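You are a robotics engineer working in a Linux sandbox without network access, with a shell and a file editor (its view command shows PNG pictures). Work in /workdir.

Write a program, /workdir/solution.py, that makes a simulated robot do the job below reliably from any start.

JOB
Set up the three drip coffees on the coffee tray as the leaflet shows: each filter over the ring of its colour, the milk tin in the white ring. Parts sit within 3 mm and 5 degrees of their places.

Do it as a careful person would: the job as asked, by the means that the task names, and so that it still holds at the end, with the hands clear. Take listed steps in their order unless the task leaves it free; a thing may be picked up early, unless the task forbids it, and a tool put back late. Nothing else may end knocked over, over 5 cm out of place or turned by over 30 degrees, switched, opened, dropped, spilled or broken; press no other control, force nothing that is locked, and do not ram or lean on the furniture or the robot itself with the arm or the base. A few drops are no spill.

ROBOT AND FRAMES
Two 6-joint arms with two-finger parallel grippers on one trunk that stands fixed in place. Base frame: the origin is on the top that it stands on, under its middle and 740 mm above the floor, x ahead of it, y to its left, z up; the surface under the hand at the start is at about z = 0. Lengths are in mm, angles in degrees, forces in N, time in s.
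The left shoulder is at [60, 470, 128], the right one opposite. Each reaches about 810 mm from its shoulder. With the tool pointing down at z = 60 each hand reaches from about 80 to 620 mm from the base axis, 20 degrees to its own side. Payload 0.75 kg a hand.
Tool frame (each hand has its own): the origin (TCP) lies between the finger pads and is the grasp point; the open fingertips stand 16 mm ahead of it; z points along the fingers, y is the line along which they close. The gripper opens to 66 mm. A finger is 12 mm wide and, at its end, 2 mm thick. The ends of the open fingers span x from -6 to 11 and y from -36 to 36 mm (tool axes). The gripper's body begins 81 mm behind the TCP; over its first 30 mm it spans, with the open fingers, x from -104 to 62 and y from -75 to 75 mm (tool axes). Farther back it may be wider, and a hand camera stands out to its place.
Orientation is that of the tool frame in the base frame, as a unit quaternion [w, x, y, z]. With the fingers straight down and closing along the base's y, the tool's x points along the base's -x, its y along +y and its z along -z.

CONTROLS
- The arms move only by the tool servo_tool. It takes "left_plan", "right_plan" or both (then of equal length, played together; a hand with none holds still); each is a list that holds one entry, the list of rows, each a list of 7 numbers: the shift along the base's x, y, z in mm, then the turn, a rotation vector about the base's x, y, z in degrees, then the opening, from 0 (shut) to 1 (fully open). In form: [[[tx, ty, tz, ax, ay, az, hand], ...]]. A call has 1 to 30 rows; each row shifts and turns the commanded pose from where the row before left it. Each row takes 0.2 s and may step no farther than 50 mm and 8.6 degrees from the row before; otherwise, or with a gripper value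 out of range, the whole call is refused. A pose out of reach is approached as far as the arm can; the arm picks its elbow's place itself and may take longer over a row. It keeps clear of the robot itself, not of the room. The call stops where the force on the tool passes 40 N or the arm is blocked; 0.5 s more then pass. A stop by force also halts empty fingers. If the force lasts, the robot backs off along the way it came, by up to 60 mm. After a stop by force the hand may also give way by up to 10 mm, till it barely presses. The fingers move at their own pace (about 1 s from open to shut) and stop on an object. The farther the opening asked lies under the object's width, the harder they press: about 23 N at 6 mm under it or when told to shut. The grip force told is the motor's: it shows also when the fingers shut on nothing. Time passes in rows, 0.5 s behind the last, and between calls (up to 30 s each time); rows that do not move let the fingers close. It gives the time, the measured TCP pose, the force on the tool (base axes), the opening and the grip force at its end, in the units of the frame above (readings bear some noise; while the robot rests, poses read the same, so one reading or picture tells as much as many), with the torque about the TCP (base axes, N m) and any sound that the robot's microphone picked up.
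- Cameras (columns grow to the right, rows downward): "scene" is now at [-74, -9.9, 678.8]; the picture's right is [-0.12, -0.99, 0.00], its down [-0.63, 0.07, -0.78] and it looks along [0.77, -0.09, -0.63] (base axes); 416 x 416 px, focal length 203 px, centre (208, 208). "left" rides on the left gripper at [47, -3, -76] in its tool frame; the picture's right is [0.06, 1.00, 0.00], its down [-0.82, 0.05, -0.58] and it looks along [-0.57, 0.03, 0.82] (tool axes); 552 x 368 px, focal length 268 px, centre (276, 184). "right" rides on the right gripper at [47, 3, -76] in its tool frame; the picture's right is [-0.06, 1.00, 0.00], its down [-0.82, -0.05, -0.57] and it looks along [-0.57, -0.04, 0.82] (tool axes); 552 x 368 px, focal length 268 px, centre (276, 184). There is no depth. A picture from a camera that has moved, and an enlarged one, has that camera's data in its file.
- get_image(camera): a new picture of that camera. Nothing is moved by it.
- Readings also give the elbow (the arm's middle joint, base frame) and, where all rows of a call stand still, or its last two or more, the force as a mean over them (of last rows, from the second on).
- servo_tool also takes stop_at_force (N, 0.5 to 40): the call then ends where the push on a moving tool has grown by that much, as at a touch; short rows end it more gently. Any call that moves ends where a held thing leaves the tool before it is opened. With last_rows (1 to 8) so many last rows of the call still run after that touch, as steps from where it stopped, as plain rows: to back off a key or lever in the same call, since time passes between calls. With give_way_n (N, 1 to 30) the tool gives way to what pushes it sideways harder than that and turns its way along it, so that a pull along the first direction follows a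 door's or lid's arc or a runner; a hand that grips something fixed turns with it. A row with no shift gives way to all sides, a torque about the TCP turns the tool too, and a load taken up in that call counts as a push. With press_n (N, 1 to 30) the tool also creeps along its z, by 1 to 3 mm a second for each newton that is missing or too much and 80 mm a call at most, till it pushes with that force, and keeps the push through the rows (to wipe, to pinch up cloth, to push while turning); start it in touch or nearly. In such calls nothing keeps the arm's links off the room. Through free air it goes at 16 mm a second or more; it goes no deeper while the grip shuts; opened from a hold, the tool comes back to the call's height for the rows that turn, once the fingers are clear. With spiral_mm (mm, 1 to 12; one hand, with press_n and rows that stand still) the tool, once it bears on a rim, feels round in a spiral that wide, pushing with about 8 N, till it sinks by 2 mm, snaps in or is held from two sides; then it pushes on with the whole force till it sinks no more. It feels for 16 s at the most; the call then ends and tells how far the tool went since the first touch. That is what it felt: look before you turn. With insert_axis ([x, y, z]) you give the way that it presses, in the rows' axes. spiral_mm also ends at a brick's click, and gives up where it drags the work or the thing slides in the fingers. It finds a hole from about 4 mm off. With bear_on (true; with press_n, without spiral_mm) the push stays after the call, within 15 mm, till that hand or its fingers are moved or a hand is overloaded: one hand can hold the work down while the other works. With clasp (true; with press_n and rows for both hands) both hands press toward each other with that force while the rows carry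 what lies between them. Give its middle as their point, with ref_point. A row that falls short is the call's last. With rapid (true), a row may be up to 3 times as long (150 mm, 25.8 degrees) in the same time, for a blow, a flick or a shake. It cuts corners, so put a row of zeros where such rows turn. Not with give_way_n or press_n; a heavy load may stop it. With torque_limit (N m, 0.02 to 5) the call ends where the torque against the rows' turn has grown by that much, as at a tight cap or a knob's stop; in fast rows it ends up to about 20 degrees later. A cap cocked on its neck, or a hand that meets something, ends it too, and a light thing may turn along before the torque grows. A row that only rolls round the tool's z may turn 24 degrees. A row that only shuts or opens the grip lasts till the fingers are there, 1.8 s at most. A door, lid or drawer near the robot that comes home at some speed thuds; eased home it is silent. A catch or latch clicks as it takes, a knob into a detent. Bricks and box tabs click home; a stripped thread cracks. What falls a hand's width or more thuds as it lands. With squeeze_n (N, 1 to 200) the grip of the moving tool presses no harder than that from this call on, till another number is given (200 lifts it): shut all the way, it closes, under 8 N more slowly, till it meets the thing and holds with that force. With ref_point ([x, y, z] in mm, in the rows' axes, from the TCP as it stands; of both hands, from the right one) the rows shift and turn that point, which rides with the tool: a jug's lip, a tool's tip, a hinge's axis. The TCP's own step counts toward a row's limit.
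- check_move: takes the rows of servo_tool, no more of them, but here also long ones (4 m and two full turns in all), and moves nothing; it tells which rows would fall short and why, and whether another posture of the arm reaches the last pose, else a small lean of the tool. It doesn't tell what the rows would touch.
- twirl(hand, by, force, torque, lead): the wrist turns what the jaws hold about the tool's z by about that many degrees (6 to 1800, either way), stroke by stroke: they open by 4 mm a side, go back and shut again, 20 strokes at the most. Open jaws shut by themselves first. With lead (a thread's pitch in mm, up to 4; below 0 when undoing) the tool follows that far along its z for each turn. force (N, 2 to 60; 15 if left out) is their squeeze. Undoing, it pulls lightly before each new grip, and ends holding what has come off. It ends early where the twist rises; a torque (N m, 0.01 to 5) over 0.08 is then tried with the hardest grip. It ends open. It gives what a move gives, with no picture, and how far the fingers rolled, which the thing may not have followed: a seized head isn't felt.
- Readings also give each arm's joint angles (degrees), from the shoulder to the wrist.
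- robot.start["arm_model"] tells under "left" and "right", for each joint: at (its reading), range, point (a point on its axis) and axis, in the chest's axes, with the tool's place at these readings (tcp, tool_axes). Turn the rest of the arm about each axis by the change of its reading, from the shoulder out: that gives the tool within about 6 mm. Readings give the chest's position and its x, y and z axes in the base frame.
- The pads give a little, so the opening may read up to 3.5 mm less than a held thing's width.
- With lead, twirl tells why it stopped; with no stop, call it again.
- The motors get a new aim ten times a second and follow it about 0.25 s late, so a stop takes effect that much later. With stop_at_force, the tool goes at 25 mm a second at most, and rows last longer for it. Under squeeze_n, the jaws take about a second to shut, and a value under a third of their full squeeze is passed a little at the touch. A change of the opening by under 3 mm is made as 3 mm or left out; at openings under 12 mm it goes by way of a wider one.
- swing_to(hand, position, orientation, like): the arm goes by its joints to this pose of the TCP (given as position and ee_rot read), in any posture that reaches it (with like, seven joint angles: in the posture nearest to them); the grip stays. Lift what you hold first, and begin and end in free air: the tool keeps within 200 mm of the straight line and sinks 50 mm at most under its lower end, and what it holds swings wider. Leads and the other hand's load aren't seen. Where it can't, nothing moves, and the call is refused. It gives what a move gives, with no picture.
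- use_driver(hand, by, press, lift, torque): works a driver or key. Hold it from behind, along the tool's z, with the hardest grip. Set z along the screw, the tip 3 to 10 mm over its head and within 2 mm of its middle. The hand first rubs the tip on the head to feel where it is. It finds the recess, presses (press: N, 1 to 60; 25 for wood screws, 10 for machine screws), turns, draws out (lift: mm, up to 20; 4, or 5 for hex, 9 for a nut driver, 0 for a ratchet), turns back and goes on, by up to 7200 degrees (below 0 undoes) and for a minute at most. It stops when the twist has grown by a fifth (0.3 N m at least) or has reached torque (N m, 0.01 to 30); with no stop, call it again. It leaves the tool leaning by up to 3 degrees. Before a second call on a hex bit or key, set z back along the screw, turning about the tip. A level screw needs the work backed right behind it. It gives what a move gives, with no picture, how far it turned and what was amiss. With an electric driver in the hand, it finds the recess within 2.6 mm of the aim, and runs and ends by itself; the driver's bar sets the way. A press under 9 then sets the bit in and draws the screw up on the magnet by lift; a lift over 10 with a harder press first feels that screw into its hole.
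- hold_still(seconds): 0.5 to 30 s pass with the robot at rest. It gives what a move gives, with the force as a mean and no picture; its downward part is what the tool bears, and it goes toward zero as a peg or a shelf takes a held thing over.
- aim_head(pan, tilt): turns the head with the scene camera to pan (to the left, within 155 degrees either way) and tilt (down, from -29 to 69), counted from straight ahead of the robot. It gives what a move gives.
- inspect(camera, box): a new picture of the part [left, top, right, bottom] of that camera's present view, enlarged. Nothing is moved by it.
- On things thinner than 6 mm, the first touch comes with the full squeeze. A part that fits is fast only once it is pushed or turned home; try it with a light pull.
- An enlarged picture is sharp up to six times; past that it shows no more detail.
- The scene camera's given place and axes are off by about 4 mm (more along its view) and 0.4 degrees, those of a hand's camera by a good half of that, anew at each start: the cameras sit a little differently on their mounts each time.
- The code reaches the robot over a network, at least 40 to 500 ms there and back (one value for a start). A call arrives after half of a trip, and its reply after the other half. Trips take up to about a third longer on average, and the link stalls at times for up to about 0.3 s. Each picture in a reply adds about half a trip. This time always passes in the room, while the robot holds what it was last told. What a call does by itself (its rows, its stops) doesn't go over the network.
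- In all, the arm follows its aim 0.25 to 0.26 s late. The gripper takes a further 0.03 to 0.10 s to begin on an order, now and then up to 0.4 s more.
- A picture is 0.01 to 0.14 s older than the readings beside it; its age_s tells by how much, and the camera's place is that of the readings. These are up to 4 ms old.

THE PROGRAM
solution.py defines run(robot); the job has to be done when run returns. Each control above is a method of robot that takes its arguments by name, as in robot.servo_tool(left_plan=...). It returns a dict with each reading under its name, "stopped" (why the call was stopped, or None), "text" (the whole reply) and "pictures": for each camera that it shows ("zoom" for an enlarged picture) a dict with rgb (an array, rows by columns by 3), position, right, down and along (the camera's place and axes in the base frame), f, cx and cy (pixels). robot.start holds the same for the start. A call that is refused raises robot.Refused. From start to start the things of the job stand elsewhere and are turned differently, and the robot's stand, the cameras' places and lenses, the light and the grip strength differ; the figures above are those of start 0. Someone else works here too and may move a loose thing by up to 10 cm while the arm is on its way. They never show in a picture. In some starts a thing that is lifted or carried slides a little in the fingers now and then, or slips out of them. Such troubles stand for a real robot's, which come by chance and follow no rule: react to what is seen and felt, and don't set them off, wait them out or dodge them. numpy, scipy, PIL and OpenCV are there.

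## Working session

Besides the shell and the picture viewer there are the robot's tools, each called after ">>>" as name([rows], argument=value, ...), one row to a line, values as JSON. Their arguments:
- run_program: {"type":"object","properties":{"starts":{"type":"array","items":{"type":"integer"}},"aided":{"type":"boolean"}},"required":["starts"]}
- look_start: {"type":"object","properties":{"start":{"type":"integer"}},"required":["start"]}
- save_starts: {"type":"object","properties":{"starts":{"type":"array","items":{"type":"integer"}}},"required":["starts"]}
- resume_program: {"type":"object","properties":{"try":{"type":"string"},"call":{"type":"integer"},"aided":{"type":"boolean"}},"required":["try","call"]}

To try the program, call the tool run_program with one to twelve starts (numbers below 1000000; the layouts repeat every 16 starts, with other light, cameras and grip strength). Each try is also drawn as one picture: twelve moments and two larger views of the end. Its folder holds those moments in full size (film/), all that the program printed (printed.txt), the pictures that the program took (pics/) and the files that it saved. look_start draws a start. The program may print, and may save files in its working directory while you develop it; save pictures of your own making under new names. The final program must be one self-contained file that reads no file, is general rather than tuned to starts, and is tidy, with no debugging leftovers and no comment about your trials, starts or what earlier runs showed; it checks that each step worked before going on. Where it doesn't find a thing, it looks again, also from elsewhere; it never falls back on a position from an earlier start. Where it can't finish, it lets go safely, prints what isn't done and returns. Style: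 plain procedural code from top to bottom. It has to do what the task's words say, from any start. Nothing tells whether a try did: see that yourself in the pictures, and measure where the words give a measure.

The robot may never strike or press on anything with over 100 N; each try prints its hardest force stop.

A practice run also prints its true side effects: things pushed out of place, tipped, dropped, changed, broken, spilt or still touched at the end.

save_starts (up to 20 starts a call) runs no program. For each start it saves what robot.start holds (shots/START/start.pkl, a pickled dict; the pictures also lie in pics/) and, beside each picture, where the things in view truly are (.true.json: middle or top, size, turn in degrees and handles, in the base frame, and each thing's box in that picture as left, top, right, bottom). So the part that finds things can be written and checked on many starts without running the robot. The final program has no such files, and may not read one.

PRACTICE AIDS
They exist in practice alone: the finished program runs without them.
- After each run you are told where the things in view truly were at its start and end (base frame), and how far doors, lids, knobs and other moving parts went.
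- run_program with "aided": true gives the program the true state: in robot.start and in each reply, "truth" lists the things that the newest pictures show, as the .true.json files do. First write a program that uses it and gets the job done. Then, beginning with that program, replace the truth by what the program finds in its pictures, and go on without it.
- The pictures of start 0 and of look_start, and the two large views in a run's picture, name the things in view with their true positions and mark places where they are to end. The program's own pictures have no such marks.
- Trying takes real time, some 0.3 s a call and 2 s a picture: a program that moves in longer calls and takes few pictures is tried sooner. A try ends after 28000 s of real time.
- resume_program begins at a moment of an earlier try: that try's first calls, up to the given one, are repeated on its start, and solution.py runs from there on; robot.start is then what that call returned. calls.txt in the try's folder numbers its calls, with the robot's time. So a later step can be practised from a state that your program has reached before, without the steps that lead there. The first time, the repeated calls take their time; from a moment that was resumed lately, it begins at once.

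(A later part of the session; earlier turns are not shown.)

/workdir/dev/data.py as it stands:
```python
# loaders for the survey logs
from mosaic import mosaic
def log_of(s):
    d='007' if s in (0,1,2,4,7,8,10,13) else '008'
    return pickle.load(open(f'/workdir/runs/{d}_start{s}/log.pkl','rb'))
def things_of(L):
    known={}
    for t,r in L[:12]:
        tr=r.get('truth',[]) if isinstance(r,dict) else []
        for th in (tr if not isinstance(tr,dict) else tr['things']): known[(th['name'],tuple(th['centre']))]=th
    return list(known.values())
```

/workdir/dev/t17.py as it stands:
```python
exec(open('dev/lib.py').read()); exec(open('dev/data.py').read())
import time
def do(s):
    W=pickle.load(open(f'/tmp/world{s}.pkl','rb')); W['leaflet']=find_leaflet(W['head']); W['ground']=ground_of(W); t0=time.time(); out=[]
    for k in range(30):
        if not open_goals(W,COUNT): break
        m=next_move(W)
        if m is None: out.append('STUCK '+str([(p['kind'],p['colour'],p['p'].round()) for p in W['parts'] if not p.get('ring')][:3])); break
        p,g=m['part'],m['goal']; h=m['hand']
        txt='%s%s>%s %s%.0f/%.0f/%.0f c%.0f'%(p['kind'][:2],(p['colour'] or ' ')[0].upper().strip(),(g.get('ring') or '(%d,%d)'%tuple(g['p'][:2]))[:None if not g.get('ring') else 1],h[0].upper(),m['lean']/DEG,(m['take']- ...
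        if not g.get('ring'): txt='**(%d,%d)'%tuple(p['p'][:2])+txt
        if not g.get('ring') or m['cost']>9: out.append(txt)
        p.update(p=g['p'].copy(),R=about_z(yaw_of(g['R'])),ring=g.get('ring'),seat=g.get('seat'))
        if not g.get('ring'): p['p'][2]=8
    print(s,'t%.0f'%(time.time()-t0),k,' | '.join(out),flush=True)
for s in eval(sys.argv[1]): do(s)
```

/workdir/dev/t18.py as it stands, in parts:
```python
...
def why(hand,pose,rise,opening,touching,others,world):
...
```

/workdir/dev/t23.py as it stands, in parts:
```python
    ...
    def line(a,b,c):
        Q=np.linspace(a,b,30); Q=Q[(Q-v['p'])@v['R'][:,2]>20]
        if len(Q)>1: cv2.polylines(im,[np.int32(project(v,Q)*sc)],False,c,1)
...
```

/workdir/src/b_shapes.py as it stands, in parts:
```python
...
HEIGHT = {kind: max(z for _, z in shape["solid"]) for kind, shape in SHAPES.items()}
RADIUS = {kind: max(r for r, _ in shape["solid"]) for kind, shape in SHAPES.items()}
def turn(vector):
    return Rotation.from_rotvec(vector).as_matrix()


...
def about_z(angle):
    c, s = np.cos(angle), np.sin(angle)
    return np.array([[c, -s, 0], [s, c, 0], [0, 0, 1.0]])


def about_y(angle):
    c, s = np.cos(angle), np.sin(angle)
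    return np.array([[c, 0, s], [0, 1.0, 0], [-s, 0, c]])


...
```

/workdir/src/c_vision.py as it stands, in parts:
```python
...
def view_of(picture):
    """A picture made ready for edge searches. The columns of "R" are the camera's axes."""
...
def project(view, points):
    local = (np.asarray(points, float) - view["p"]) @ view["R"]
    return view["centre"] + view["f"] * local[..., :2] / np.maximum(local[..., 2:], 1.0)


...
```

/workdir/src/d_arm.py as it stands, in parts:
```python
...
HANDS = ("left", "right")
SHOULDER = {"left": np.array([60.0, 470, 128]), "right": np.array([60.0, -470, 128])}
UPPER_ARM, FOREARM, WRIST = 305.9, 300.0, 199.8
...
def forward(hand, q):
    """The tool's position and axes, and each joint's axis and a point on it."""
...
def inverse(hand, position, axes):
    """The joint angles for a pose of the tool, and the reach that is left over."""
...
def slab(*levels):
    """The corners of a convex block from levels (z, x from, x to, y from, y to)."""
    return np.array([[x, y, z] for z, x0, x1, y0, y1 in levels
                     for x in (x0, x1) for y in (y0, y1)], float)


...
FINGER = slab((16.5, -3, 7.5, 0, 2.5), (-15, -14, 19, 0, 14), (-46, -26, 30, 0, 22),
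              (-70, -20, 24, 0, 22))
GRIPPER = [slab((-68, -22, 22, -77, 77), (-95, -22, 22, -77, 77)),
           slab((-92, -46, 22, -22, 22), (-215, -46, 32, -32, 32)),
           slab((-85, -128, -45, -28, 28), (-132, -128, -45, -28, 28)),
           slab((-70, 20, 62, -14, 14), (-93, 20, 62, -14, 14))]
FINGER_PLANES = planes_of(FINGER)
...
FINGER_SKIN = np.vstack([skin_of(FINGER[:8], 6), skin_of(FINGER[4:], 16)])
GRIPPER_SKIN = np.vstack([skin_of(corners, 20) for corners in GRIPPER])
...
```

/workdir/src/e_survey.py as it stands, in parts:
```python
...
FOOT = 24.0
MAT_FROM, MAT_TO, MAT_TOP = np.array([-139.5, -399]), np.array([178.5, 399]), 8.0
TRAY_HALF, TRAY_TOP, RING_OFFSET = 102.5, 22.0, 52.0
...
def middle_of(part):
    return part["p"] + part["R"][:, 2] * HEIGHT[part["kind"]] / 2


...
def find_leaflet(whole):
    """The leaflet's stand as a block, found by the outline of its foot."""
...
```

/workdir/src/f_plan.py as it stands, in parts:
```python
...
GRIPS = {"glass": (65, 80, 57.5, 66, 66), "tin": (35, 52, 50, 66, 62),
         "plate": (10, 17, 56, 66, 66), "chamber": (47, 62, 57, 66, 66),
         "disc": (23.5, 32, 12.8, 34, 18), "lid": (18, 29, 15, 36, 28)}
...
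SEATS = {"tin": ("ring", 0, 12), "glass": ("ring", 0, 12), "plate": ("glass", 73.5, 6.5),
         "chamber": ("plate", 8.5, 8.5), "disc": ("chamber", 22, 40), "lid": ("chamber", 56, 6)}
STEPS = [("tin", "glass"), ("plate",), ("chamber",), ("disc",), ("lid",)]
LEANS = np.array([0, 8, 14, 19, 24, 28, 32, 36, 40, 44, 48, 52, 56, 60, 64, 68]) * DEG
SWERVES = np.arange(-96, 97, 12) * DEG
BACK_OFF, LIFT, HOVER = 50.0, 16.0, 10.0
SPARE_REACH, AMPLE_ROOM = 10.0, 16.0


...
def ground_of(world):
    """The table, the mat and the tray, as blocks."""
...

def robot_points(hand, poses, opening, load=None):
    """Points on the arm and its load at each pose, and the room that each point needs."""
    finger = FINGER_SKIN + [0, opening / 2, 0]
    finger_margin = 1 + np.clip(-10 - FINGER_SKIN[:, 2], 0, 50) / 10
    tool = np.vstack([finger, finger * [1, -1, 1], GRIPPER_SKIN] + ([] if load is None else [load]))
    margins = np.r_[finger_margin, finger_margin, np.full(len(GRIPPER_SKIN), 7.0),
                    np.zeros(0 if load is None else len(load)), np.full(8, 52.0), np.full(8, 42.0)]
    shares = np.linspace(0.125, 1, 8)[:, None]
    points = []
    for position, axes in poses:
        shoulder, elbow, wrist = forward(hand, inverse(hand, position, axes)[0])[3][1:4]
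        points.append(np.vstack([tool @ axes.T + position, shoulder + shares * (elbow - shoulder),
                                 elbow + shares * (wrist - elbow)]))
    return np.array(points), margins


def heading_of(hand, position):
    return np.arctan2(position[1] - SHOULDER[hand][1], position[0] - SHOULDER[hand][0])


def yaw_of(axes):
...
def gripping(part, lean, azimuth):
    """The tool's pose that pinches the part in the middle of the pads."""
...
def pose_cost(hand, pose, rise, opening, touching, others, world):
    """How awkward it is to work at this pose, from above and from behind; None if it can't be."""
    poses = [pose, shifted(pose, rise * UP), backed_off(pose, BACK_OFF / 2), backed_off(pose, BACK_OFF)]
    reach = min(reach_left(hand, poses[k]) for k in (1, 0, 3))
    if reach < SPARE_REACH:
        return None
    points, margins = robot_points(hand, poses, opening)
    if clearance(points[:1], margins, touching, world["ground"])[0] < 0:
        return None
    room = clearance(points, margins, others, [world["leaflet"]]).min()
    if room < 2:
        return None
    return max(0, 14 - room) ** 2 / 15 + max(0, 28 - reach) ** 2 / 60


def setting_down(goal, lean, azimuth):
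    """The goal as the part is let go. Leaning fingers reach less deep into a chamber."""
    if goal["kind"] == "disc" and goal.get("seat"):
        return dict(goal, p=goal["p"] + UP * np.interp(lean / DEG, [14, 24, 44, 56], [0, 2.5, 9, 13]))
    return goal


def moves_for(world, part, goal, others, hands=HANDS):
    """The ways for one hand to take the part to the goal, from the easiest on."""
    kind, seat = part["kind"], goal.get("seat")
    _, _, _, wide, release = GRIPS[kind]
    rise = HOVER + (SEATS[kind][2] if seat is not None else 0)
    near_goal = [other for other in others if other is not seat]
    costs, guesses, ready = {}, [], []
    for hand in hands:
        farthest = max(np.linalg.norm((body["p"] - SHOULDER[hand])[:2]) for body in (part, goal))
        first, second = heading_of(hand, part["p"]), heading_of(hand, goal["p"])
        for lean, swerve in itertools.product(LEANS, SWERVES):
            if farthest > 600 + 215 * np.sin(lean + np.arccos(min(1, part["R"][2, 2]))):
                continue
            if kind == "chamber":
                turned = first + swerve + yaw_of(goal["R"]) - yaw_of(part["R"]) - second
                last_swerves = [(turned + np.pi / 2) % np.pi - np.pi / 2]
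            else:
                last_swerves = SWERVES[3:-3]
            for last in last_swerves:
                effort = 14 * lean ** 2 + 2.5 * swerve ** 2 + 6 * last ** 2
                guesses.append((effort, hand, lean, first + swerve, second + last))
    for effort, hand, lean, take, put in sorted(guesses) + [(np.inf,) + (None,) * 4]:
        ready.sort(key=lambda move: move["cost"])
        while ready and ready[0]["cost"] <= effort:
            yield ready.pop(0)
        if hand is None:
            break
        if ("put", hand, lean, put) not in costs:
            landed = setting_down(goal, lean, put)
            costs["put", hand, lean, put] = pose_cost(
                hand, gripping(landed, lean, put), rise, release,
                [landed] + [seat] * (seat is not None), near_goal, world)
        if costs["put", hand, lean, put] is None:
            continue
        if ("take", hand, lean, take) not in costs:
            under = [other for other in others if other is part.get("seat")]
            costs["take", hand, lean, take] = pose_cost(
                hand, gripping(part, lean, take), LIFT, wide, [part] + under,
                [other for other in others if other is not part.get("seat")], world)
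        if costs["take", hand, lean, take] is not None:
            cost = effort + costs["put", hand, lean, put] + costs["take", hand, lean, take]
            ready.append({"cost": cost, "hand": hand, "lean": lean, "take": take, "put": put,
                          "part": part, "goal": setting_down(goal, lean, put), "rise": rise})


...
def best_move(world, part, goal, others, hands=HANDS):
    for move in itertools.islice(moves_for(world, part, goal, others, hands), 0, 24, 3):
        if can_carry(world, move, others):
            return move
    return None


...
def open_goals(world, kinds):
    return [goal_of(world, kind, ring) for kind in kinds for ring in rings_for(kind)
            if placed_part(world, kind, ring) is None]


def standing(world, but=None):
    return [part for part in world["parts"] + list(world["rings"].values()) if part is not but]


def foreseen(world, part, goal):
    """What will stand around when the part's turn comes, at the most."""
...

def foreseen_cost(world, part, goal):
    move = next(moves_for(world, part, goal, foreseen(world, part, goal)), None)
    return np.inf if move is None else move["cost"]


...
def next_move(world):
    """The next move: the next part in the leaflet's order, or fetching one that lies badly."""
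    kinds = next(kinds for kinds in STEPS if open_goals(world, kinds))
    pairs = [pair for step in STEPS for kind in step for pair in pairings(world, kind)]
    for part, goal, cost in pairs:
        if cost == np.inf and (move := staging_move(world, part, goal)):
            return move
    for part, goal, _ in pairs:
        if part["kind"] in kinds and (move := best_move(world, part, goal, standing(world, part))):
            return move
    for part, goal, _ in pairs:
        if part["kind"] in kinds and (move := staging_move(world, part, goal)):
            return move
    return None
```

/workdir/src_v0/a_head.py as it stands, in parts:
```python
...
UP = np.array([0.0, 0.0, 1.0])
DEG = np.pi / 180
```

```bash
cd /workdir; python3 - <<'EOF'
s=open('src/f_plan.py').read()
old=s[s.index('def robot_points('):s.index('def heading_of')]
new='''def robot_points(hand, poses, opening, load=None):
    """Points on the arm and its load at each pose, and the room that each point needs."""
    load = np.zeros((0, 3)) if load is None else load
    finger = FINGER_SKIN + [0, opening / 2, 0]
    finger_margin = 1 + np.clip(-10 - FINGER_SKIN[:, 2], 0, 50) / 10
    tool = np.vstack([finger, finger * [1, -1, 1], GRIPPER_SKIN, load])
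    margins = np.r_[finger_margin, finger_margin, np.full(len(GRIPPER_SKIN), 7.0), np.zeros(len(load)),
                    np.full(10, 18.0), np.linspace(52, 36, 10)]
    shares = np.linspace(0, 1, 10)[:, None]
    points = []
    for position, axes in poses:
        q, _ = inverse(hand, position, axes)
        beam = about_z(q[0]) @ about_y(q[1])[:, 2] * UPPER_ARM
        shoulder, elbow, wrist = forward(hand, q)[3][1:4]
        points.append(np.vstack([tool @ axes.T + position, shoulder + (0.3 + 0.7 * shares) * beam,
                                 elbow + shares * (wrist - elbow)]))
    return np.array(points), margins


'''
s=s.replace(old,new)
s=s.replace('''    rise = HOVER + (SEATS[kind][2] if seat is not None else 0)
''','''    over = goal["p"][2] + HOVER + (SEATS[kind][2] if seat is not None else 0)
''')
s=s.replace('''        if ("put", hand, lean, put) not in costs:
            landed = setting_down(goal, lean, put)
''','''        landed = setting_down(goal, lean)
        rise = over - landed["p"][2]
        if ("put", hand, lean, put) not in costs:
''').replace('"goal": setting_down(goal, lean, put), "rise": rise})','"goal": landed, "rise": rise})').replace('def setting_down(goal, lean, azimuth)','def setting_down(goal, lean)')
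s=s.replace("effort = 14 * lean ** 2 + 2.5 * swerve ** 2 + 6 * last ** 2","effort = (8 + 10 * lean ** 2) * lean ** 2 + 2.5 * swerve ** 2 + 6 * last ** 2\n                effort += setting_down(goal, lean)[\"p\"][2] - goal[\"p\"][2]")
s=s.replace("LEANS = np.array([0, 8, 14, 19, 24, 28, 32, 36, 40, 44, 48, 52, 56, 60, 64, 68]) * DEG","LEANS = np.array([0, 8, 14, 19, 24, 28, 32, 36, 40, 44, 48, 52, 56, 60]) * DEG")
s=s.replace('SPARE_REACH, AMPLE_ROOM = 10.0, 16.0','SPARE_REACH, AMPLE_ROOM = 10.0, 16.0\nEXTRA_MOVE, AWKWARD = 3.0, 12.0')
s=s[:s.index('def foreseen_cost')]+'''def later_cost(world, part, goal, hands=HANDS):
    """The cost of taking the part straight to its goal when its turn comes."""
    move = best_move(world, part, goal, foreseen(world, part, goal), hands)
    return np.inf if move is None else move["cost"]


def known_cost(world, part, goal):
    costs = part.setdefault("costs", {})
    if goal["ring"] not in costs:
        costs[goal["ring"]] = later_cost(world, part, goal)
    return costs[goal["ring"]]


def pairings(world, kind):
    """The loose parts of a kind, each with its goal and the cost of taking it straight there."""
    parts = [part for part in world["parts"] if part["kind"] == kind and not part.get("ring")]
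    goals = open_goals(world, [kind])
    costs = {(i, j): known_cost(world, part, goal) for i, part in enumerate(parts)
             for j, goal in enumerate(goals) if part["colour"] in (None, goal["ring"])}
    orders = [list(enumerate(order)) for order in itertools.permutations(range(len(goals)), len(parts))]
    best = min((order for order in orders if all(pair in costs for pair in order)), default=[],
               key=lambda order: sum(min(costs[i, j], 30) + 0.002 * np.linalg.norm(
                   parts[i]["p"] - goals[j]["p"]) for i, j in order))
    return [(parts[i], goals[j], costs[i, j]) for i, j in sorted(best, key=lambda pair: pair[1])]


def room_at(world, part, spot):
    """The free room around the part if it stood at the spot."""
    size = 40 if part["kind"] == "chamber" else RADIUS[part["kind"]]
    return min(np.linalg.norm((spot - middle_of(other))[:2]) - RADIUS[other["kind"]]
               for other in world["parts"] + [dict(part, p=np.full(3, 1e4))] if other is not part) - size


def free_spots(world, part):
    """Level places on the mat with room around them, each with the room that it has."""
    mat, tray = world["mat"], world["tray"]
    spots = []
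    for x, y in itertools.product(np.arange(MAT_FROM[0] + FOOT + 8, MAT_TO[0] - FOOT - 6, 18),
                                  np.arange(MAT_FROM[1] + FOOT + 8, MAT_TO[1] - FOOT - 6, 18)):
        spot = mat["p"] + mat["R"] @ [x, y, 0]
        off_tray = np.maximum(np.abs((spot - tray["p"]) @ tray["R"])[:2] - TRAY_HALF, 0)
        room = min(np.linalg.norm(off_tray) - RADIUS[part["kind"]], room_at(world, part, spot))
        if room > 8:
            spots.append((spot, room))
    return spots


def stretch(hand, place):
    """A rough cost of working that far from the shoulder."""
    return (max(0, np.linalg.norm((place - SHOULDER[hand])[:2]) - 540) / 70) ** 2


def stop_at(part, spot, hand, goal):
    """The part as it should stand at a spot for this hand to take it on to the goal."""
    swing = heading_of(hand, spot) - heading_of(hand, goal["p"])
    return dict(part, p=np.array(spot), R=about_z(swing) @ goal["R"], seat=None, ring=None)


def parking_move(world, part, goal):
    """A move to a spot on the mat from which the part can later be taken to its goal."""
    guesses = [(min(stretch(first, part["p"]) + stretch(first, spot) for first in HANDS)
                + 2 * stretch(second, spot) + 2 * stretch(second, goal["p"])
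                + max(0, 35 - room) / 6 + np.linalg.norm(spot - part["p"]) / 300, second, tuple(spot), room)
               for spot, room in free_spots(world, part) for second in HANDS]
    tried, found = [], []
    for _, second, spot, room in sorted(guesses):
        if len(tried) == 14 or len(found) == 3:
            break
        if any(hand == second and np.hypot(spot[0] - x, spot[1] - y) < 40 for hand, x, y, _ in tried):
            continue
        tried.append((second, *spot))
        stop = stop_at(part, spot, second, goal)
        move = best_move(world, part, stop, standing(world, part))
        then = dict(world, parts=[stop] + [other for other in world["parts"] if other is not part])
        if move and (onward := later_cost(then, stop, goal, [second])) < np.inf:
            found.append(dict(move, cost=move["cost"] + max(0, 25 - room) / 6 + EXTRA_MOVE + onward))
    return min(found, key=lambda move: move["cost"], default=None)


def passing_move(world, part, goal):
    """A move to a spot that both hands reach, from which the other hand can park the part."""
    spots = sorted(free_spots(world, part), key=lambda pair: max(0, 35 - pair[1]) / 6 + sum(
        stretch(hand, pair[0]) for hand in HANDS))
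    spots = [world["tray"]["p"]] * (room_at(world, part, world["tray"]["p"]) > 20) + [
        spot for spot, _ in spots[:9:4]]
    second = min(HANDS, key=lambda hand: stretch(hand, goal["p"]))
    for spot in spots:
        stop = stop_at(part, spot, second, goal)
        move = best_move(world, part, stop, standing(world, part))
        then = dict(world, parts=[stop] + [other for other in world["parts"] if other is not part])
        if move and (onward := parking_move(then, stop, goal)):
            return dict(move, cost=move["cost"] + EXTRA_MOVE + onward["cost"])
    return None


def fetching_move(world, part, goal, cost):
    """A first move that makes the part's way to its goal cheaper than the given cost, or None."""
    best = None
    for search in (parking_move, passing_move):
        move = search(world, part, goal) if cost > AWKWARD else None
        if move and move["cost"] < cost:
            best, cost = move, move["cost"]
    return best


def next_move(world):
    """The next move: fetching a part that lies badly, or the next part in the leaflet's order."""
    kinds = next(kinds for kinds in STEPS if open_goals(world, kinds))
    pairs = [pair for step in STEPS for kind in step for pair in pairings(world, kind)]
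    for part, goal, cost in sorted(pairs, key=lambda pair: room_at(world, pair[0], world["tray"]["p"]) < 0):
        on_tray = part["p"][2] > TRAY_TOP - 5
        if on_tray and (move := parking_move(world, part, goal)):
            return move
    for part, goal, cost in pairs:
        if "weighed" not in part["costs"]:
            if move := fetching_move(world, part, goal, cost):
                return move
            part["costs"]["weighed"] = True
    due = [(part, goal) for part, goal, _ in pairs if part["kind"] in kinds]
    for part, goal in due:
        if move := best_move(world, part, goal, standing(world, part)):
            return move
    for part, goal in due:
        if move := fetching_move(world, part, goal, np.inf):
            return move
    return None
'''
s=s.replace('''    for part, goal, cost in sorted(pairs, key=lambda pair: room_at(world, pair[0], world["tray"]["p"]) < 0):
        on_tray = part["p"][2] > TRAY_TOP - 5
        if on_tray and (move := parking_move(world, part, goal)):
''','''    for part, goal, _ in pairs:
        if part["p"][2] > TRAY_TOP - 5 and (move := parking_move(world, part, goal)):
''')
open('src/f_plan.py','w').write(s)
EOF
sed -i "s/p.update(p=g\['p'\].copy(),/p.update(costs={},p=g['p'].copy(),/; s/if not g.get('ring'): p\['p'\]\[2\]=8/if p['kind']=='disc' and g.get('ring'): p['p'][2]=126/; s/m\['cost'\]>9/m['cost']>11/" dev/t17.py
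export OMP_NUM_THREADS=1; (timeout 500 python3 dev/t17.py 'range(8)' > /tmp/a.txt 2>&1 & timeout 500 python3 dev/t17.py 'range(8,16)' > /tmp/b.txt 2>&1; wait); cat /tmp/a.txt /tmp/b.txt
```

```text
Traceback (most recent call last):
  File "/workdir/dev/t17.py", line 16, in <module>
    for s in eval(sys.argv[1]): do(s)
                                ~~^^^
  File "/workdir/dev/t17.py", line 7, in do
    m=next_move(W)
  File "/workdir/src/f_plan.py", line 418, in next_move
    if move := fetching_move(world, part, goal, cost):
               ~~~~~~~~~~~~~^^^^^^^^^^^^^^^^^^^^^^^^^
  File "/workdir/src/f_plan.py", line 403, in fetching_move
    move = search(world, part, goal) if cost > AWKWARD else None
           ~~~~~~^^^^^^^^^^^^^^^^^^^
  File "/workdir/src/f_plan.py", line 387, in passing_move
    spots = [world["tray"]["p"]] * (room_at(world, part, world["tray"]["p"]) > 20) + [
            ~~~~~~~~~~~~~~~~~~~~~^~~~~~~~~~~~~~~~~~~~~~~~~~~~~~~~~~~~~~~~~~~~~~~~~
TypeError: can't multiply sequence by non-int of type 'numpy.bool'
Traceback (most recent call last):
  File "/workdir/dev/t17.py", line 16, in <module>
    for s in eval(sys.argv[1]): do(s)
                                ~~^^^
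  File "/workdir/dev/t17.py", line 7, in do
    m=next_move(W)
  File "/workdir/src/f_plan.py", line 418, in next_move
    if move := fetching_move(world, part, goal, cost):
               ~~~~~~~~~~~~~^^^^^^^^^^^^^^^^^^^^^^^^^
  File "/workdir/src/f_plan.py", line 403, in fetching_move
    move = search(world, part, goal) if cost > AWKWARD else None
           ~~~~~~^^^^^^^^^^^^^^^^^^^
  File "/workdir/src/f_plan.py", line 387, in passing_move
    spots = [world["tray"]["p"]] * (room_at(world, part, world["tray"]["p"]) > 20) + [
            ~~~~~~~~~~~~~~~~~~~~~^~~~~~~~~~~~~~~~~~~~~~~~~~~~~~~~~~~~~~~~~~~~~~~~~
TypeError: can't multiply sequence by non-int of type 'numpy.bool'
```

```bash
cd /workdir; python3 - <<'EOF'
s=open('src/f_plan.py').read()
s=s.replace('''    spots = [world["tray"]["p"]] * (room_at(world, part, world["tray"]["p"]) > 20) + [
        spot for spot, _ in spots[:9:4]]
''','''    spots = [spot for spot, _ in spots[:9:4]]
    if room_at(world, part, world["tray"]["p"]) > 20:
        spots.insert(0, world["tray"]["p"])
''')
open('src/f_plan.py','w').write(s)
EOF
export OMP_NUM_THREADS=1; (timeout 500 python3 dev/t17.py 'range(8)' > /tmp/a.txt 2>&1 & timeout 500 python3 dev/t17.py 'range(8,16)' > /tmp/b.txt 2>&1; wait); cat /tmp/a.txt /tmp/b.txt
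```

```text
0 t11 20 **(654,-60)di>(376,-361) R44/0/-12 c21 | **(680,241)di>(501,340) L40/0/-24 c13 | **(589,332)liT>(483,-11) L24/12/0 c13 | **(483,-11)liT>(574,-379) R19/0/12 c8 | chR>r L36/60/-18 c12
1 t28 18 **(397,41)chR>(374,56) L0/48/-22 c12 | **(592,137)liT>(482,-117) L44/24/0 c18 | **(482,-117)liT>(608,-321) R8/0/0 c4 | di>g L36/-36/0 c13 | STUCK [('lid', 'red', array([664., -35.,   7.]))]
2 t17 17 **(497,238)liT>(477,-18) L24/0/0 c14 | **(477,-18)liT>(549,-368) R19/36/-24 c10 | STUCK [('lid', 'red', array([662., -21.,   6.]))]
3 t10 17 **(499,234)liT>(480,-22) L24/-48/0 c13 | **(480,-22)liT>(373,-390) R19/0/0 c7 | STUCK [('lid', 'red', array([648.,  19.,   8.]))]
4 t13 20 **(392,92)chR>(477,-66) L36/72/-14 c18 | **(477,-66)chR>(567,-397) R14/0/0 c5 | **(497,190)liT>(477,-66) L32/0/0 c12 | **(477,-66)liT>(567,-235) R8/0/0 c5 | di>g L40/0/0 c15 | liR>r L48/0/0 c11
5 t7 18 **(325,267)liT>(482,-18) L24/-36/0 c14 | **(482,-18)liT>(573,-223) R19/0/0 c9 | chR>r L36/60/-19 c12
6 t13 18 **(495,240)liT>(475,-17) L28/0/-36 c16 | **(475,-17)liT>(584,-186) R19/0/0 c7 | plT>t R36/24/0 c15 | liR>r L56/0/0 c19
7 t11 20 **(367,184)chR>(578,227) L8/0/-5 c12 | **(685,293)di>(398,191) L36/0/-12 c11 | **(557,329)liT>(488,-16) L28/-24/-12 c14 | **(488,-16)liT>(596,-204) R19/0/0 c7
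8 t16 19 **(490,235)liT>(471,-21) L24/0/0 c11 | **(471,-21)liT>(527,-371) R14/0/0 c6 | **(651,-24)liR>(364,-245) R52/12/-24 c22
9 t18 20 **(682,-78)di>(486,-14) R60/0/36 c45 | **(486,-14)di>(506,-184) R19/0/0 c13 | **(531,256)liT>(486,-14) L24/12/0 c15 | **(486,-14)liT>(561,-237) R19/0/0 c10 | liR>r L60/0/12 c25
10 t18 22 **(395,90)chR>(480,-67) L36/-84/10 c19 | **(480,-67)chR>(481,-219) R14/0/0 c5 | **(668,-151)di>(480,-67) R52/0/24 c25 | **(480,-67)di>(554,-417) R8/0/0 c7 | **(499,189)liT>(480,-67) L32/0/0 c14 | **(480,-67)liT>(571,-219) R8/0/0 c6 | liR>r L48/0/0 c12
11 t13 9 **(407,137)chR>(475,239) L0/60/-19 c13 | **(486,139)di>(490,-22) L28/12/0 c13 | **(490,-22)di>(524,-174) R19/0/0 c13 | STUCK [('disc', None, array([ 612., -281.,    8.])), ('chamber', 'gold', array([ 404., -181.,    8.])), ('lid', 'gold', array([ 611., -379.,    8.]))]
12 t14 17 **(655,38)liR>(485,246) L48/0/-24 c23 | liT>t L56/0/0 c17
13 t29 10 **(400,92)chR>(484,-67) L36/-84/9 c18 | **(484,-67)chR>(556,-416) R14/0/0 c4 | **(418,201)liT>(484,-67) L36/-36/0 c14 | **(484,-67)liT>(592,-254) R8/0/0 c5 | STUCK [('disc', None, array([561., 181.,   8.])), ('disc', None, array([ 505., -226.,    8.])), ('disc', None, array([ 612., -350.,    8.]))]
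14 t14 20 **(674,-90)di>(628,-272) R60/0/24 c37 | **(512,228)liT>(488,-28) L28/0/0 c13 | **(488,-28)liT>(554,-378) R14/0/-12 c7 | **(656,39)liR>(546,233) L48/0/-24 c24 | chR>r L40/-96/6 c13
15 t10 16 liT>t L52/24/0 c15 | liR>r L56/0/0 c18
```

```bash
cd /workdir; cat > dev/t19.py <<'EOF'
exec(open('dev/t18.py').read().split("s=int(sys")[0])
for s,kind,col in ((1,'lid','red'),(2,'lid','red'),(3,'lid','red'),(11,'plate','gold'),(13,'plate','gold')):
    W=pickle.load(open(f'/tmp/world{s}.pkl','rb')); W['leaflet']=find_leaflet(W['head']); W['ground']=ground_of(W)
    part=[p for p in W['parts'] if p['kind']==kind and p['colour']==col][0]
    oth=standing(W,part)
    for hand in HANDS:
        out=[]
        for lean in LEANS[9:]:
            res=[why(hand,gripping(part,lean,heading_of(hand,part['p'])+sw),LIFT,GRIPS[kind][3],[part],oth,W) for sw in SWERVES[7:10]]
            out.append('%d:'%round(lean/DEG)+','.join(res))
        print(s,kind,part['colour'],part['p'].round(),'tilt %.0f'%np.degrees(np.arccos(part['R'][2,2])),hand[0],' '.join(out))
EOF
python3 dev/t19.py; python3 - <<'EOF'
import pickle
L=pickle.load(open('/workdir/runs/007_start0/log.pkl','rb'))
print([(i,t) for i,(t,r) in enumerate(L) if t not in('tile',)])
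EOF
```

```text
1 lid red [664. -35.   7.] tilt 19 l 44:reach1,reach1,reach1 48:reach1,reach1,reach1 52:reach1,reach1,reach1 56:reach1,reach1,reach1 60:reach1,reach1,reach1
1 lid red [664. -35.   7.] tilt 19 r 44:reach1,reach1,reach1 48:reach1,reach1,reach1 52:reach1,reach1,reach1 56:reach1,reach1,reach1 60:reach1,reach1,reach1
2 lid red [662. -21.   6.] tilt 18 l 44:reach1,reach1,reach1 48:reach1,reach1,reach1 52:reach1,reach1,reach1 56:reach1,reach1,reach1 60:reach1,reach1,reach1
2 lid red [662. -21.   6.] tilt 18 r 44:reach1,reach1,reach1 48:reach1,reach1,reach1 52:reach1,reach1,reach1 56:reach1,reach1,reach1 60:reach1,reach1,reach1
3 lid red [648.  19.   8.] tilt 0 l 44:reach1,reach0,reach1 48:reach1,other-chamber,reach1 52:other-chamber,other-chamber,other-chamber 56:ground,reach2,ground 60:ground,reach0,ground
3 lid red [648.  19.   8.] tilt 0 r 44:reach1,reach1,reach1 48:reach1,reach1,reach1 52:reach1,reach0,reach1 56:reach0,reach0,reach0 60:ground,reach2,ground
11 plate gold [663. -20.   8.] tilt 0 l 44:reach1,reach1,reach1 48:reach1,reach1,reach1 52:reach1,reach1,reach1 56:reach1,reach1,reach1 60:reach0,reach0,reach0
11 plate gold [663. -20.   8.] tilt 0 r 44:reach1,reach1,reach1 48:reach0,reach0,reach0 52:reach0,ground,reach0 56:ground,reach2,ground 60:ground,reach0,ground
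13 plate gold [670. -36.   5.] tilt 17 l 44:reach1,reach1,reach1 48:reach1,reach1,reach1 52:reach1,reach1,reach1 56:reach1,reach1,reach1 60:reach1,reach1,reach1
13 plate gold [670. -36.   5.] tilt 17 r 44:reach1,reach1,reach1 48:reach1,reach1,reach1 52:reach1,reach1,reach1 56:reach1,reach1,reach1 60:reach1,reach1,reach1
[(0, 'scene'), (11, 'pose right'), (12, 'pic'), (13, 'pose right'), (14, 'pic'), (15, 'pose right'), (16, 'pic'), (17, 'pose right'), (18, 'pic'), (19, 'pose right'), (20, 'pic'), (21, 'pose right'), (22, 'pic'), (23, 'pose right'), (24, 'pic'), (25, 'pose right'), (26, 'pic'), (27, 'pose right'), (28, 'pic'), (29, 'pose right'), (30, 'pic'), (31, 'pose left'), (32, 'pic'), (33, 'pose left'), (34, 'pic'), (35, 'pose left'), (36, 'pic'), (37, 'pose left'), (38, 'pic'), (39, 'pose left'), (40, 'pic'), (41, 'pose left'), (42, 'pic'), (43, 'pose left'), (44, 'pic'), (45, 'grip'), (46, 'lpic'), (47, 'lzoom'), (48, 'rpic'), (49, 'grip'), (50, 'lpic'), (51, 'lzoom'), (52, 'rpic'), (53, 'grip'), (54, 'lpic'), (55, 'lzoom'), (56, 'rpic'), (57, 'grip'), (58, 'lpic'), (59, 'lzoom'), (60, 'rpic')]
```

```bash
cd /workdir; cat > dev/t24.py <<'EOF'
exec(open('dev/lib.py').read())
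L=pickle.load(open('runs/007_start0/log.pkl','rb')); ims=[]
for i in (45,49,53,57):
    st=L[i][1]; p=list(L[i+2][1]['pictures'].values())[0]; v=view_of(p); h='right'
    pose=(np.array(st[h+'_position']),mat(st[h+'_ee_rot']))
    im=np.uint8(255*(v['rgb'][:,:,::-1]/255.)**.5); sc=800/im.shape[1]; im=cv2.resize(im,None,fx=sc,fy=sc)
    print(i,(v['p']-pose[0])@pose[1],im.shape)
    for C in GRIPPER+[FINGER+[0,33,0],(FINGER+[0,33,0])*[1,-1,1]]:
        U=np.int32(project(v,C@pose[1].T+pose[0])*sc)
        for l in range(0,len(U),4):
            cv2.polylines(im,[U[l:l+4][[0,1,3,2]]],True,(0,255,0),1)
            if l: 
                for k in range(4): cv2.line(im,tuple(map(int,U[l+k])),tuple(map(int,U[l+k-4])),(0,255,0),1)
    ims.append(cv2.copyMakeBorder(im,0,800-im.shape[0],0,0,0)[:700])
cv2.imwrite('viz/a.png',np.vstack([np.hstack(ims[:2]),np.hstack(ims[2:])]))
EOF
python3 dev/t24.py
```

```text
45 [ -0.95 360.41 -83.22] (533, 800, 3)
49 [-358.57    7.1   -82.95] (533, 800, 3)
53 [-358.78    4.05  -82.74] (533, 800, 3)
57 [-254.52  251.51  -81.86] (533, 800, 3)
```

View /workdir/viz/a.png

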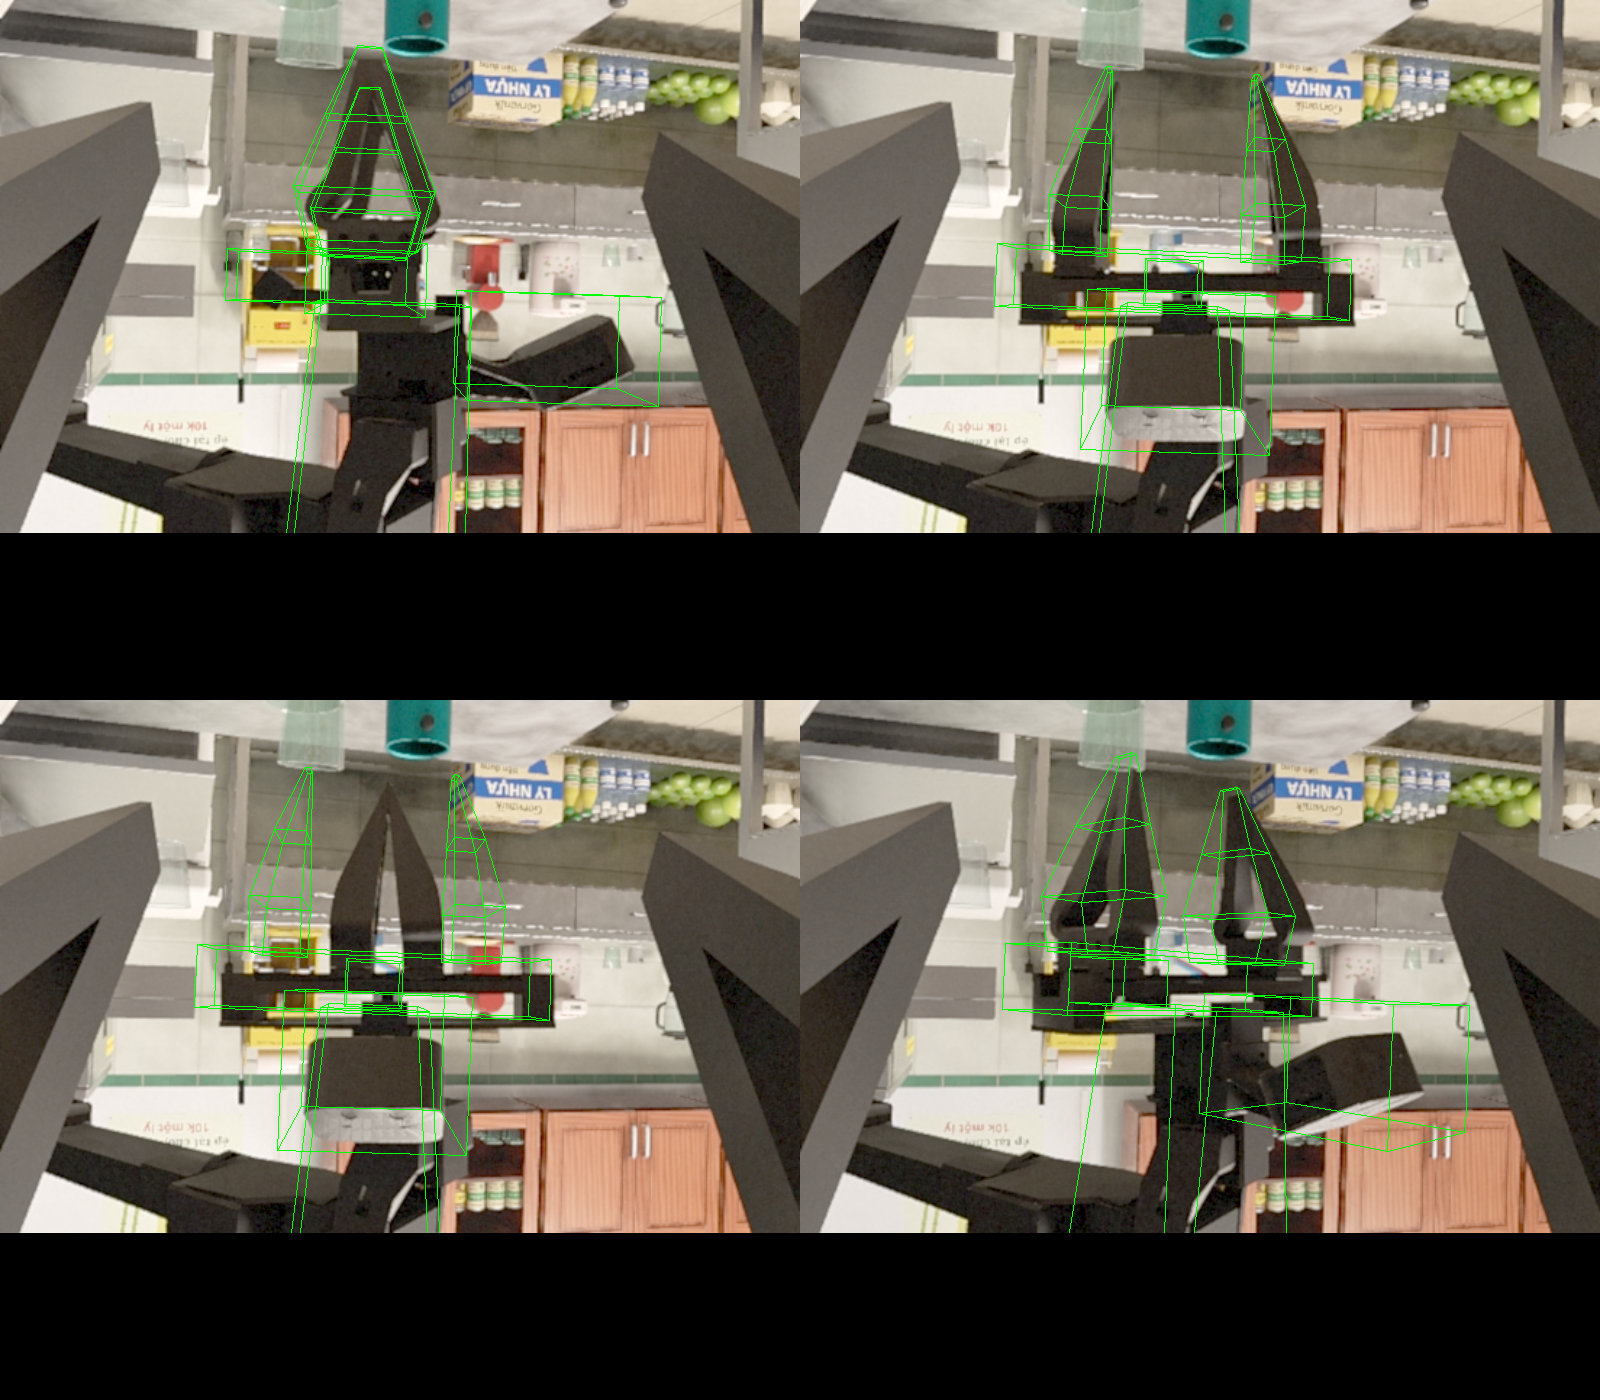

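```bash
cd /workdir; python3 - <<'EOF'
s=open('src/d_arm.py').read()
s=s.replace("slab((-70, 20, 62, -14, 14), (-93, 20, 62, -14, 14))]","slab((-71, 20, 50, -12, 12), (-83, 20, 60, -12, 12), (-93, 20, 60, -12, 12))]")
open('src/d_arm.py','w').write(s)
s=open('src/f_plan.py').read()
old=s[s.index('def setting_down('):s.index('def moves_for')]
new='''def setting_down(goal, lean, azimuth):
    """The part as it is let go at the goal.

    Leaning fingers reach less deep into a chamber, and a flat part that is held very
    much from the side meets the mat with its far edge first.
    """
    if goal["kind"] == "disc" and goal.get("seat"):
        return dict(goal, p=goal["p"] + UP * np.interp(lean / DEG, [14, 24, 44, 56], [0, 2.5, 9, 13]))
    if goal.get("seat") or HEIGHT[goal["kind"]] > 40:
        return goal
    tipped = max(0, lean - 52 * DEG)
    return dict(goal, p=goal["p"] + UP * FOOT * np.sin(tipped),
                R=turn(about_z(azimuth)[:, 1] * tipped) @ goal["R"])


'''
s=s.replace(old,new).replace("landed = setting_down(goal, lean)","landed = setting_down(goal, lean, put)")
s=s.replace('''                effort += setting_down(goal, lean)["p"][2] - goal["p"][2]
''','''                effort += fall
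''').replace('''            if kind == "chamber":
                turned =''','''            fall = setting_down(goal, lean, 0)["p"][2] - goal["p"][2]
            if kind == "chamber":
                turned =''')
s=s.replace("52, 56, 60]) * DEG","52, 56, 60, 64, 68]) * DEG").replace("SPARE_REACH, AMPLE_ROOM = 10.0","SPARE_REACH, AMPLE_ROOM = 7.0")
s=s.replace("max(0, 28 - reach) ** 2 / 60","max(0, 25 - reach) ** 2 / 50")
open('src/f_plan.py','w').write(s)
EOF
sed -i "s/if p\['kind'\]=='disc' and g.get('ring'): p\['p'\]\[2\]=126/if p['kind']=='disc' and g.get('ring'): p['p'][2]=126\n        if not g.get('ring'): p['p'][2]=22 if p['p'][2]>20 else 8/" dev/t17.py
export OMP_NUM_THREADS=1; (timeout 500 python3 dev/t17.py 'range(8)' > /tmp/a.txt 2>&1 & timeout 500 python3 dev/t17.py 'range(8,16)' > /tmp/b.txt 2>&1; wait); cat /tmp/a.txt /tmp/b.txt
```

```text
0 t9 20 **(654,-60)di>(376,-361) R44/0/-12 c21 | **(680,241)di>(501,340) L36/0/-12 c13 | **(589,332)liT>(483,-11) L24/12/0 c13 | **(483,-11)liT>(574,-379) R19/0/12 c8 | chR>r L36/60/-18 c11
1 t31 21 **(397,41)chR>(374,56) L0/48/-22 c12 | **(592,137)liT>(482,-117) L44/24/0 c17 | **(482,-117)liT>(608,-321) R8/0/0 c4 | **(664,-35)liR>(482,-117) R68/0/-24 c49 | **(482,-117)liR>(428,-429) R0/0/-12 c4 | di>g L36/-36/0 c13
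2 t16 19 **(497,238)liT>(477,-18) L24/0/0 c14 | **(477,-18)liT>(549,-368) R19/36/-24 c9 | **(662,-20)liR>(549,-170) R68/0/24 c51
3 t10 20 **(499,234)liT>(480,-22) L24/-48/0 c13 | **(480,-22)liT>(373,-390) R19/0/0 c7 | **(647,19)liR>(480,-22) L48/-12/-12 c31 | **(480,-22)liR>(553,-353) R19/0/-12 c5
4 t11 18 **(497,190)liT>(477,-66) L32/0/0 c11 | **(477,-66)liT>(567,-397) R8/0/0 c5 | chR>r L44/-96/4 c17 | di>g L40/0/0 c14
5 t7 18 **(325,267)liT>(482,-18) L24/-36/0 c14 | **(482,-18)liT>(573,-223) R19/0/0 c8
6 t12 18 **(495,240)liT>(475,-17) L28/0/-36 c15 | **(475,-17)liT>(584,-186) R14/0/0 c6 | liR>r L56/0/0 c19
7 t12 20 **(367,184)chR>(488,-16) L28/0/-11 c11 | **(488,-16)chR>(434,-366) R19/0/0 c5 | **(557,329)liT>(488,-16) L24/-24/-12 c14 | **(488,-16)liT>(596,-204) R19/0/0 c7 | di>g L36/0/0 c12
8 t15 19 **(490,235)liT>(471,-21) L24/0/0 c11 | **(471,-21)liT>(527,-371) R14/0/0 c6 | **(651,-24)liR>(580,-208) R48/0/24 c20
9 t14 19 **(682,-78)di>(543,-219) R60/0/24 c41 | **(531,256)liT>(486,-14) L24/12/0 c15 | **(486,-14)liT>(488,-166) R19/0/-24 c10 | liR>r L60/0/0 c24
10 t19 21 **(395,90)chR>(480,-67) L36/-84/10 c18 | **(480,-67)chR>(481,-219) R14/0/0 c5 | **(668,-151)di>(553,-255) R48/0/24 c25 | **(499,189)liT>(480,-67) L32/0/0 c12 | **(480,-67)liT>(554,-417) R8/0/0 c5 | liR>r L48/0/0 c11
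11 t14 20 **(662,-19)plG>(524,-174) R56/12/60 c43 | **(407,137)chR>(475,239) L0/60/-19 c12 | **(486,139)di>(490,-22) L24/12/0 c12 | **(490,-22)di>(451,-353) R14/0/12 c14 | liT>t L56/-24/0 c19
12 t14 17 **(655,38)liR>(485,246) L48/0/-24 c22 | liT>t L56/0/0 c17
13 t26 21 **(670,-35)plG>(592,-254) R68/-12/24 c53 | **(400,92)chR>(484,-67) L36/-84/9 c18 | **(484,-67)chR>(556,-416) R14/0/0 c4 | **(418,201)liT>(484,-67) L32/-12/0 c18 | **(484,-67)liT>(448,-254) R8/0/-36 c10 | liR>r L52/0/0 c15
14 t16 22 **(405,132)chR>(401,145) L0/60/-18 c13 | **(674,-90)di>(554,-378) R60/0/-24 c38 | **(512,228)liT>(488,-28) L28/0/0 c13 | **(488,-28)liT>(522,-180) R14/0/0 c7 | **(656,39)liR>(488,-28) L48/0/0 c20 | **(488,-28)liR>(592,-289) R14/0/0 c6
15 t10 16 liT>t L52/24/0 c15 | liR>r L56/0/0 c17
```

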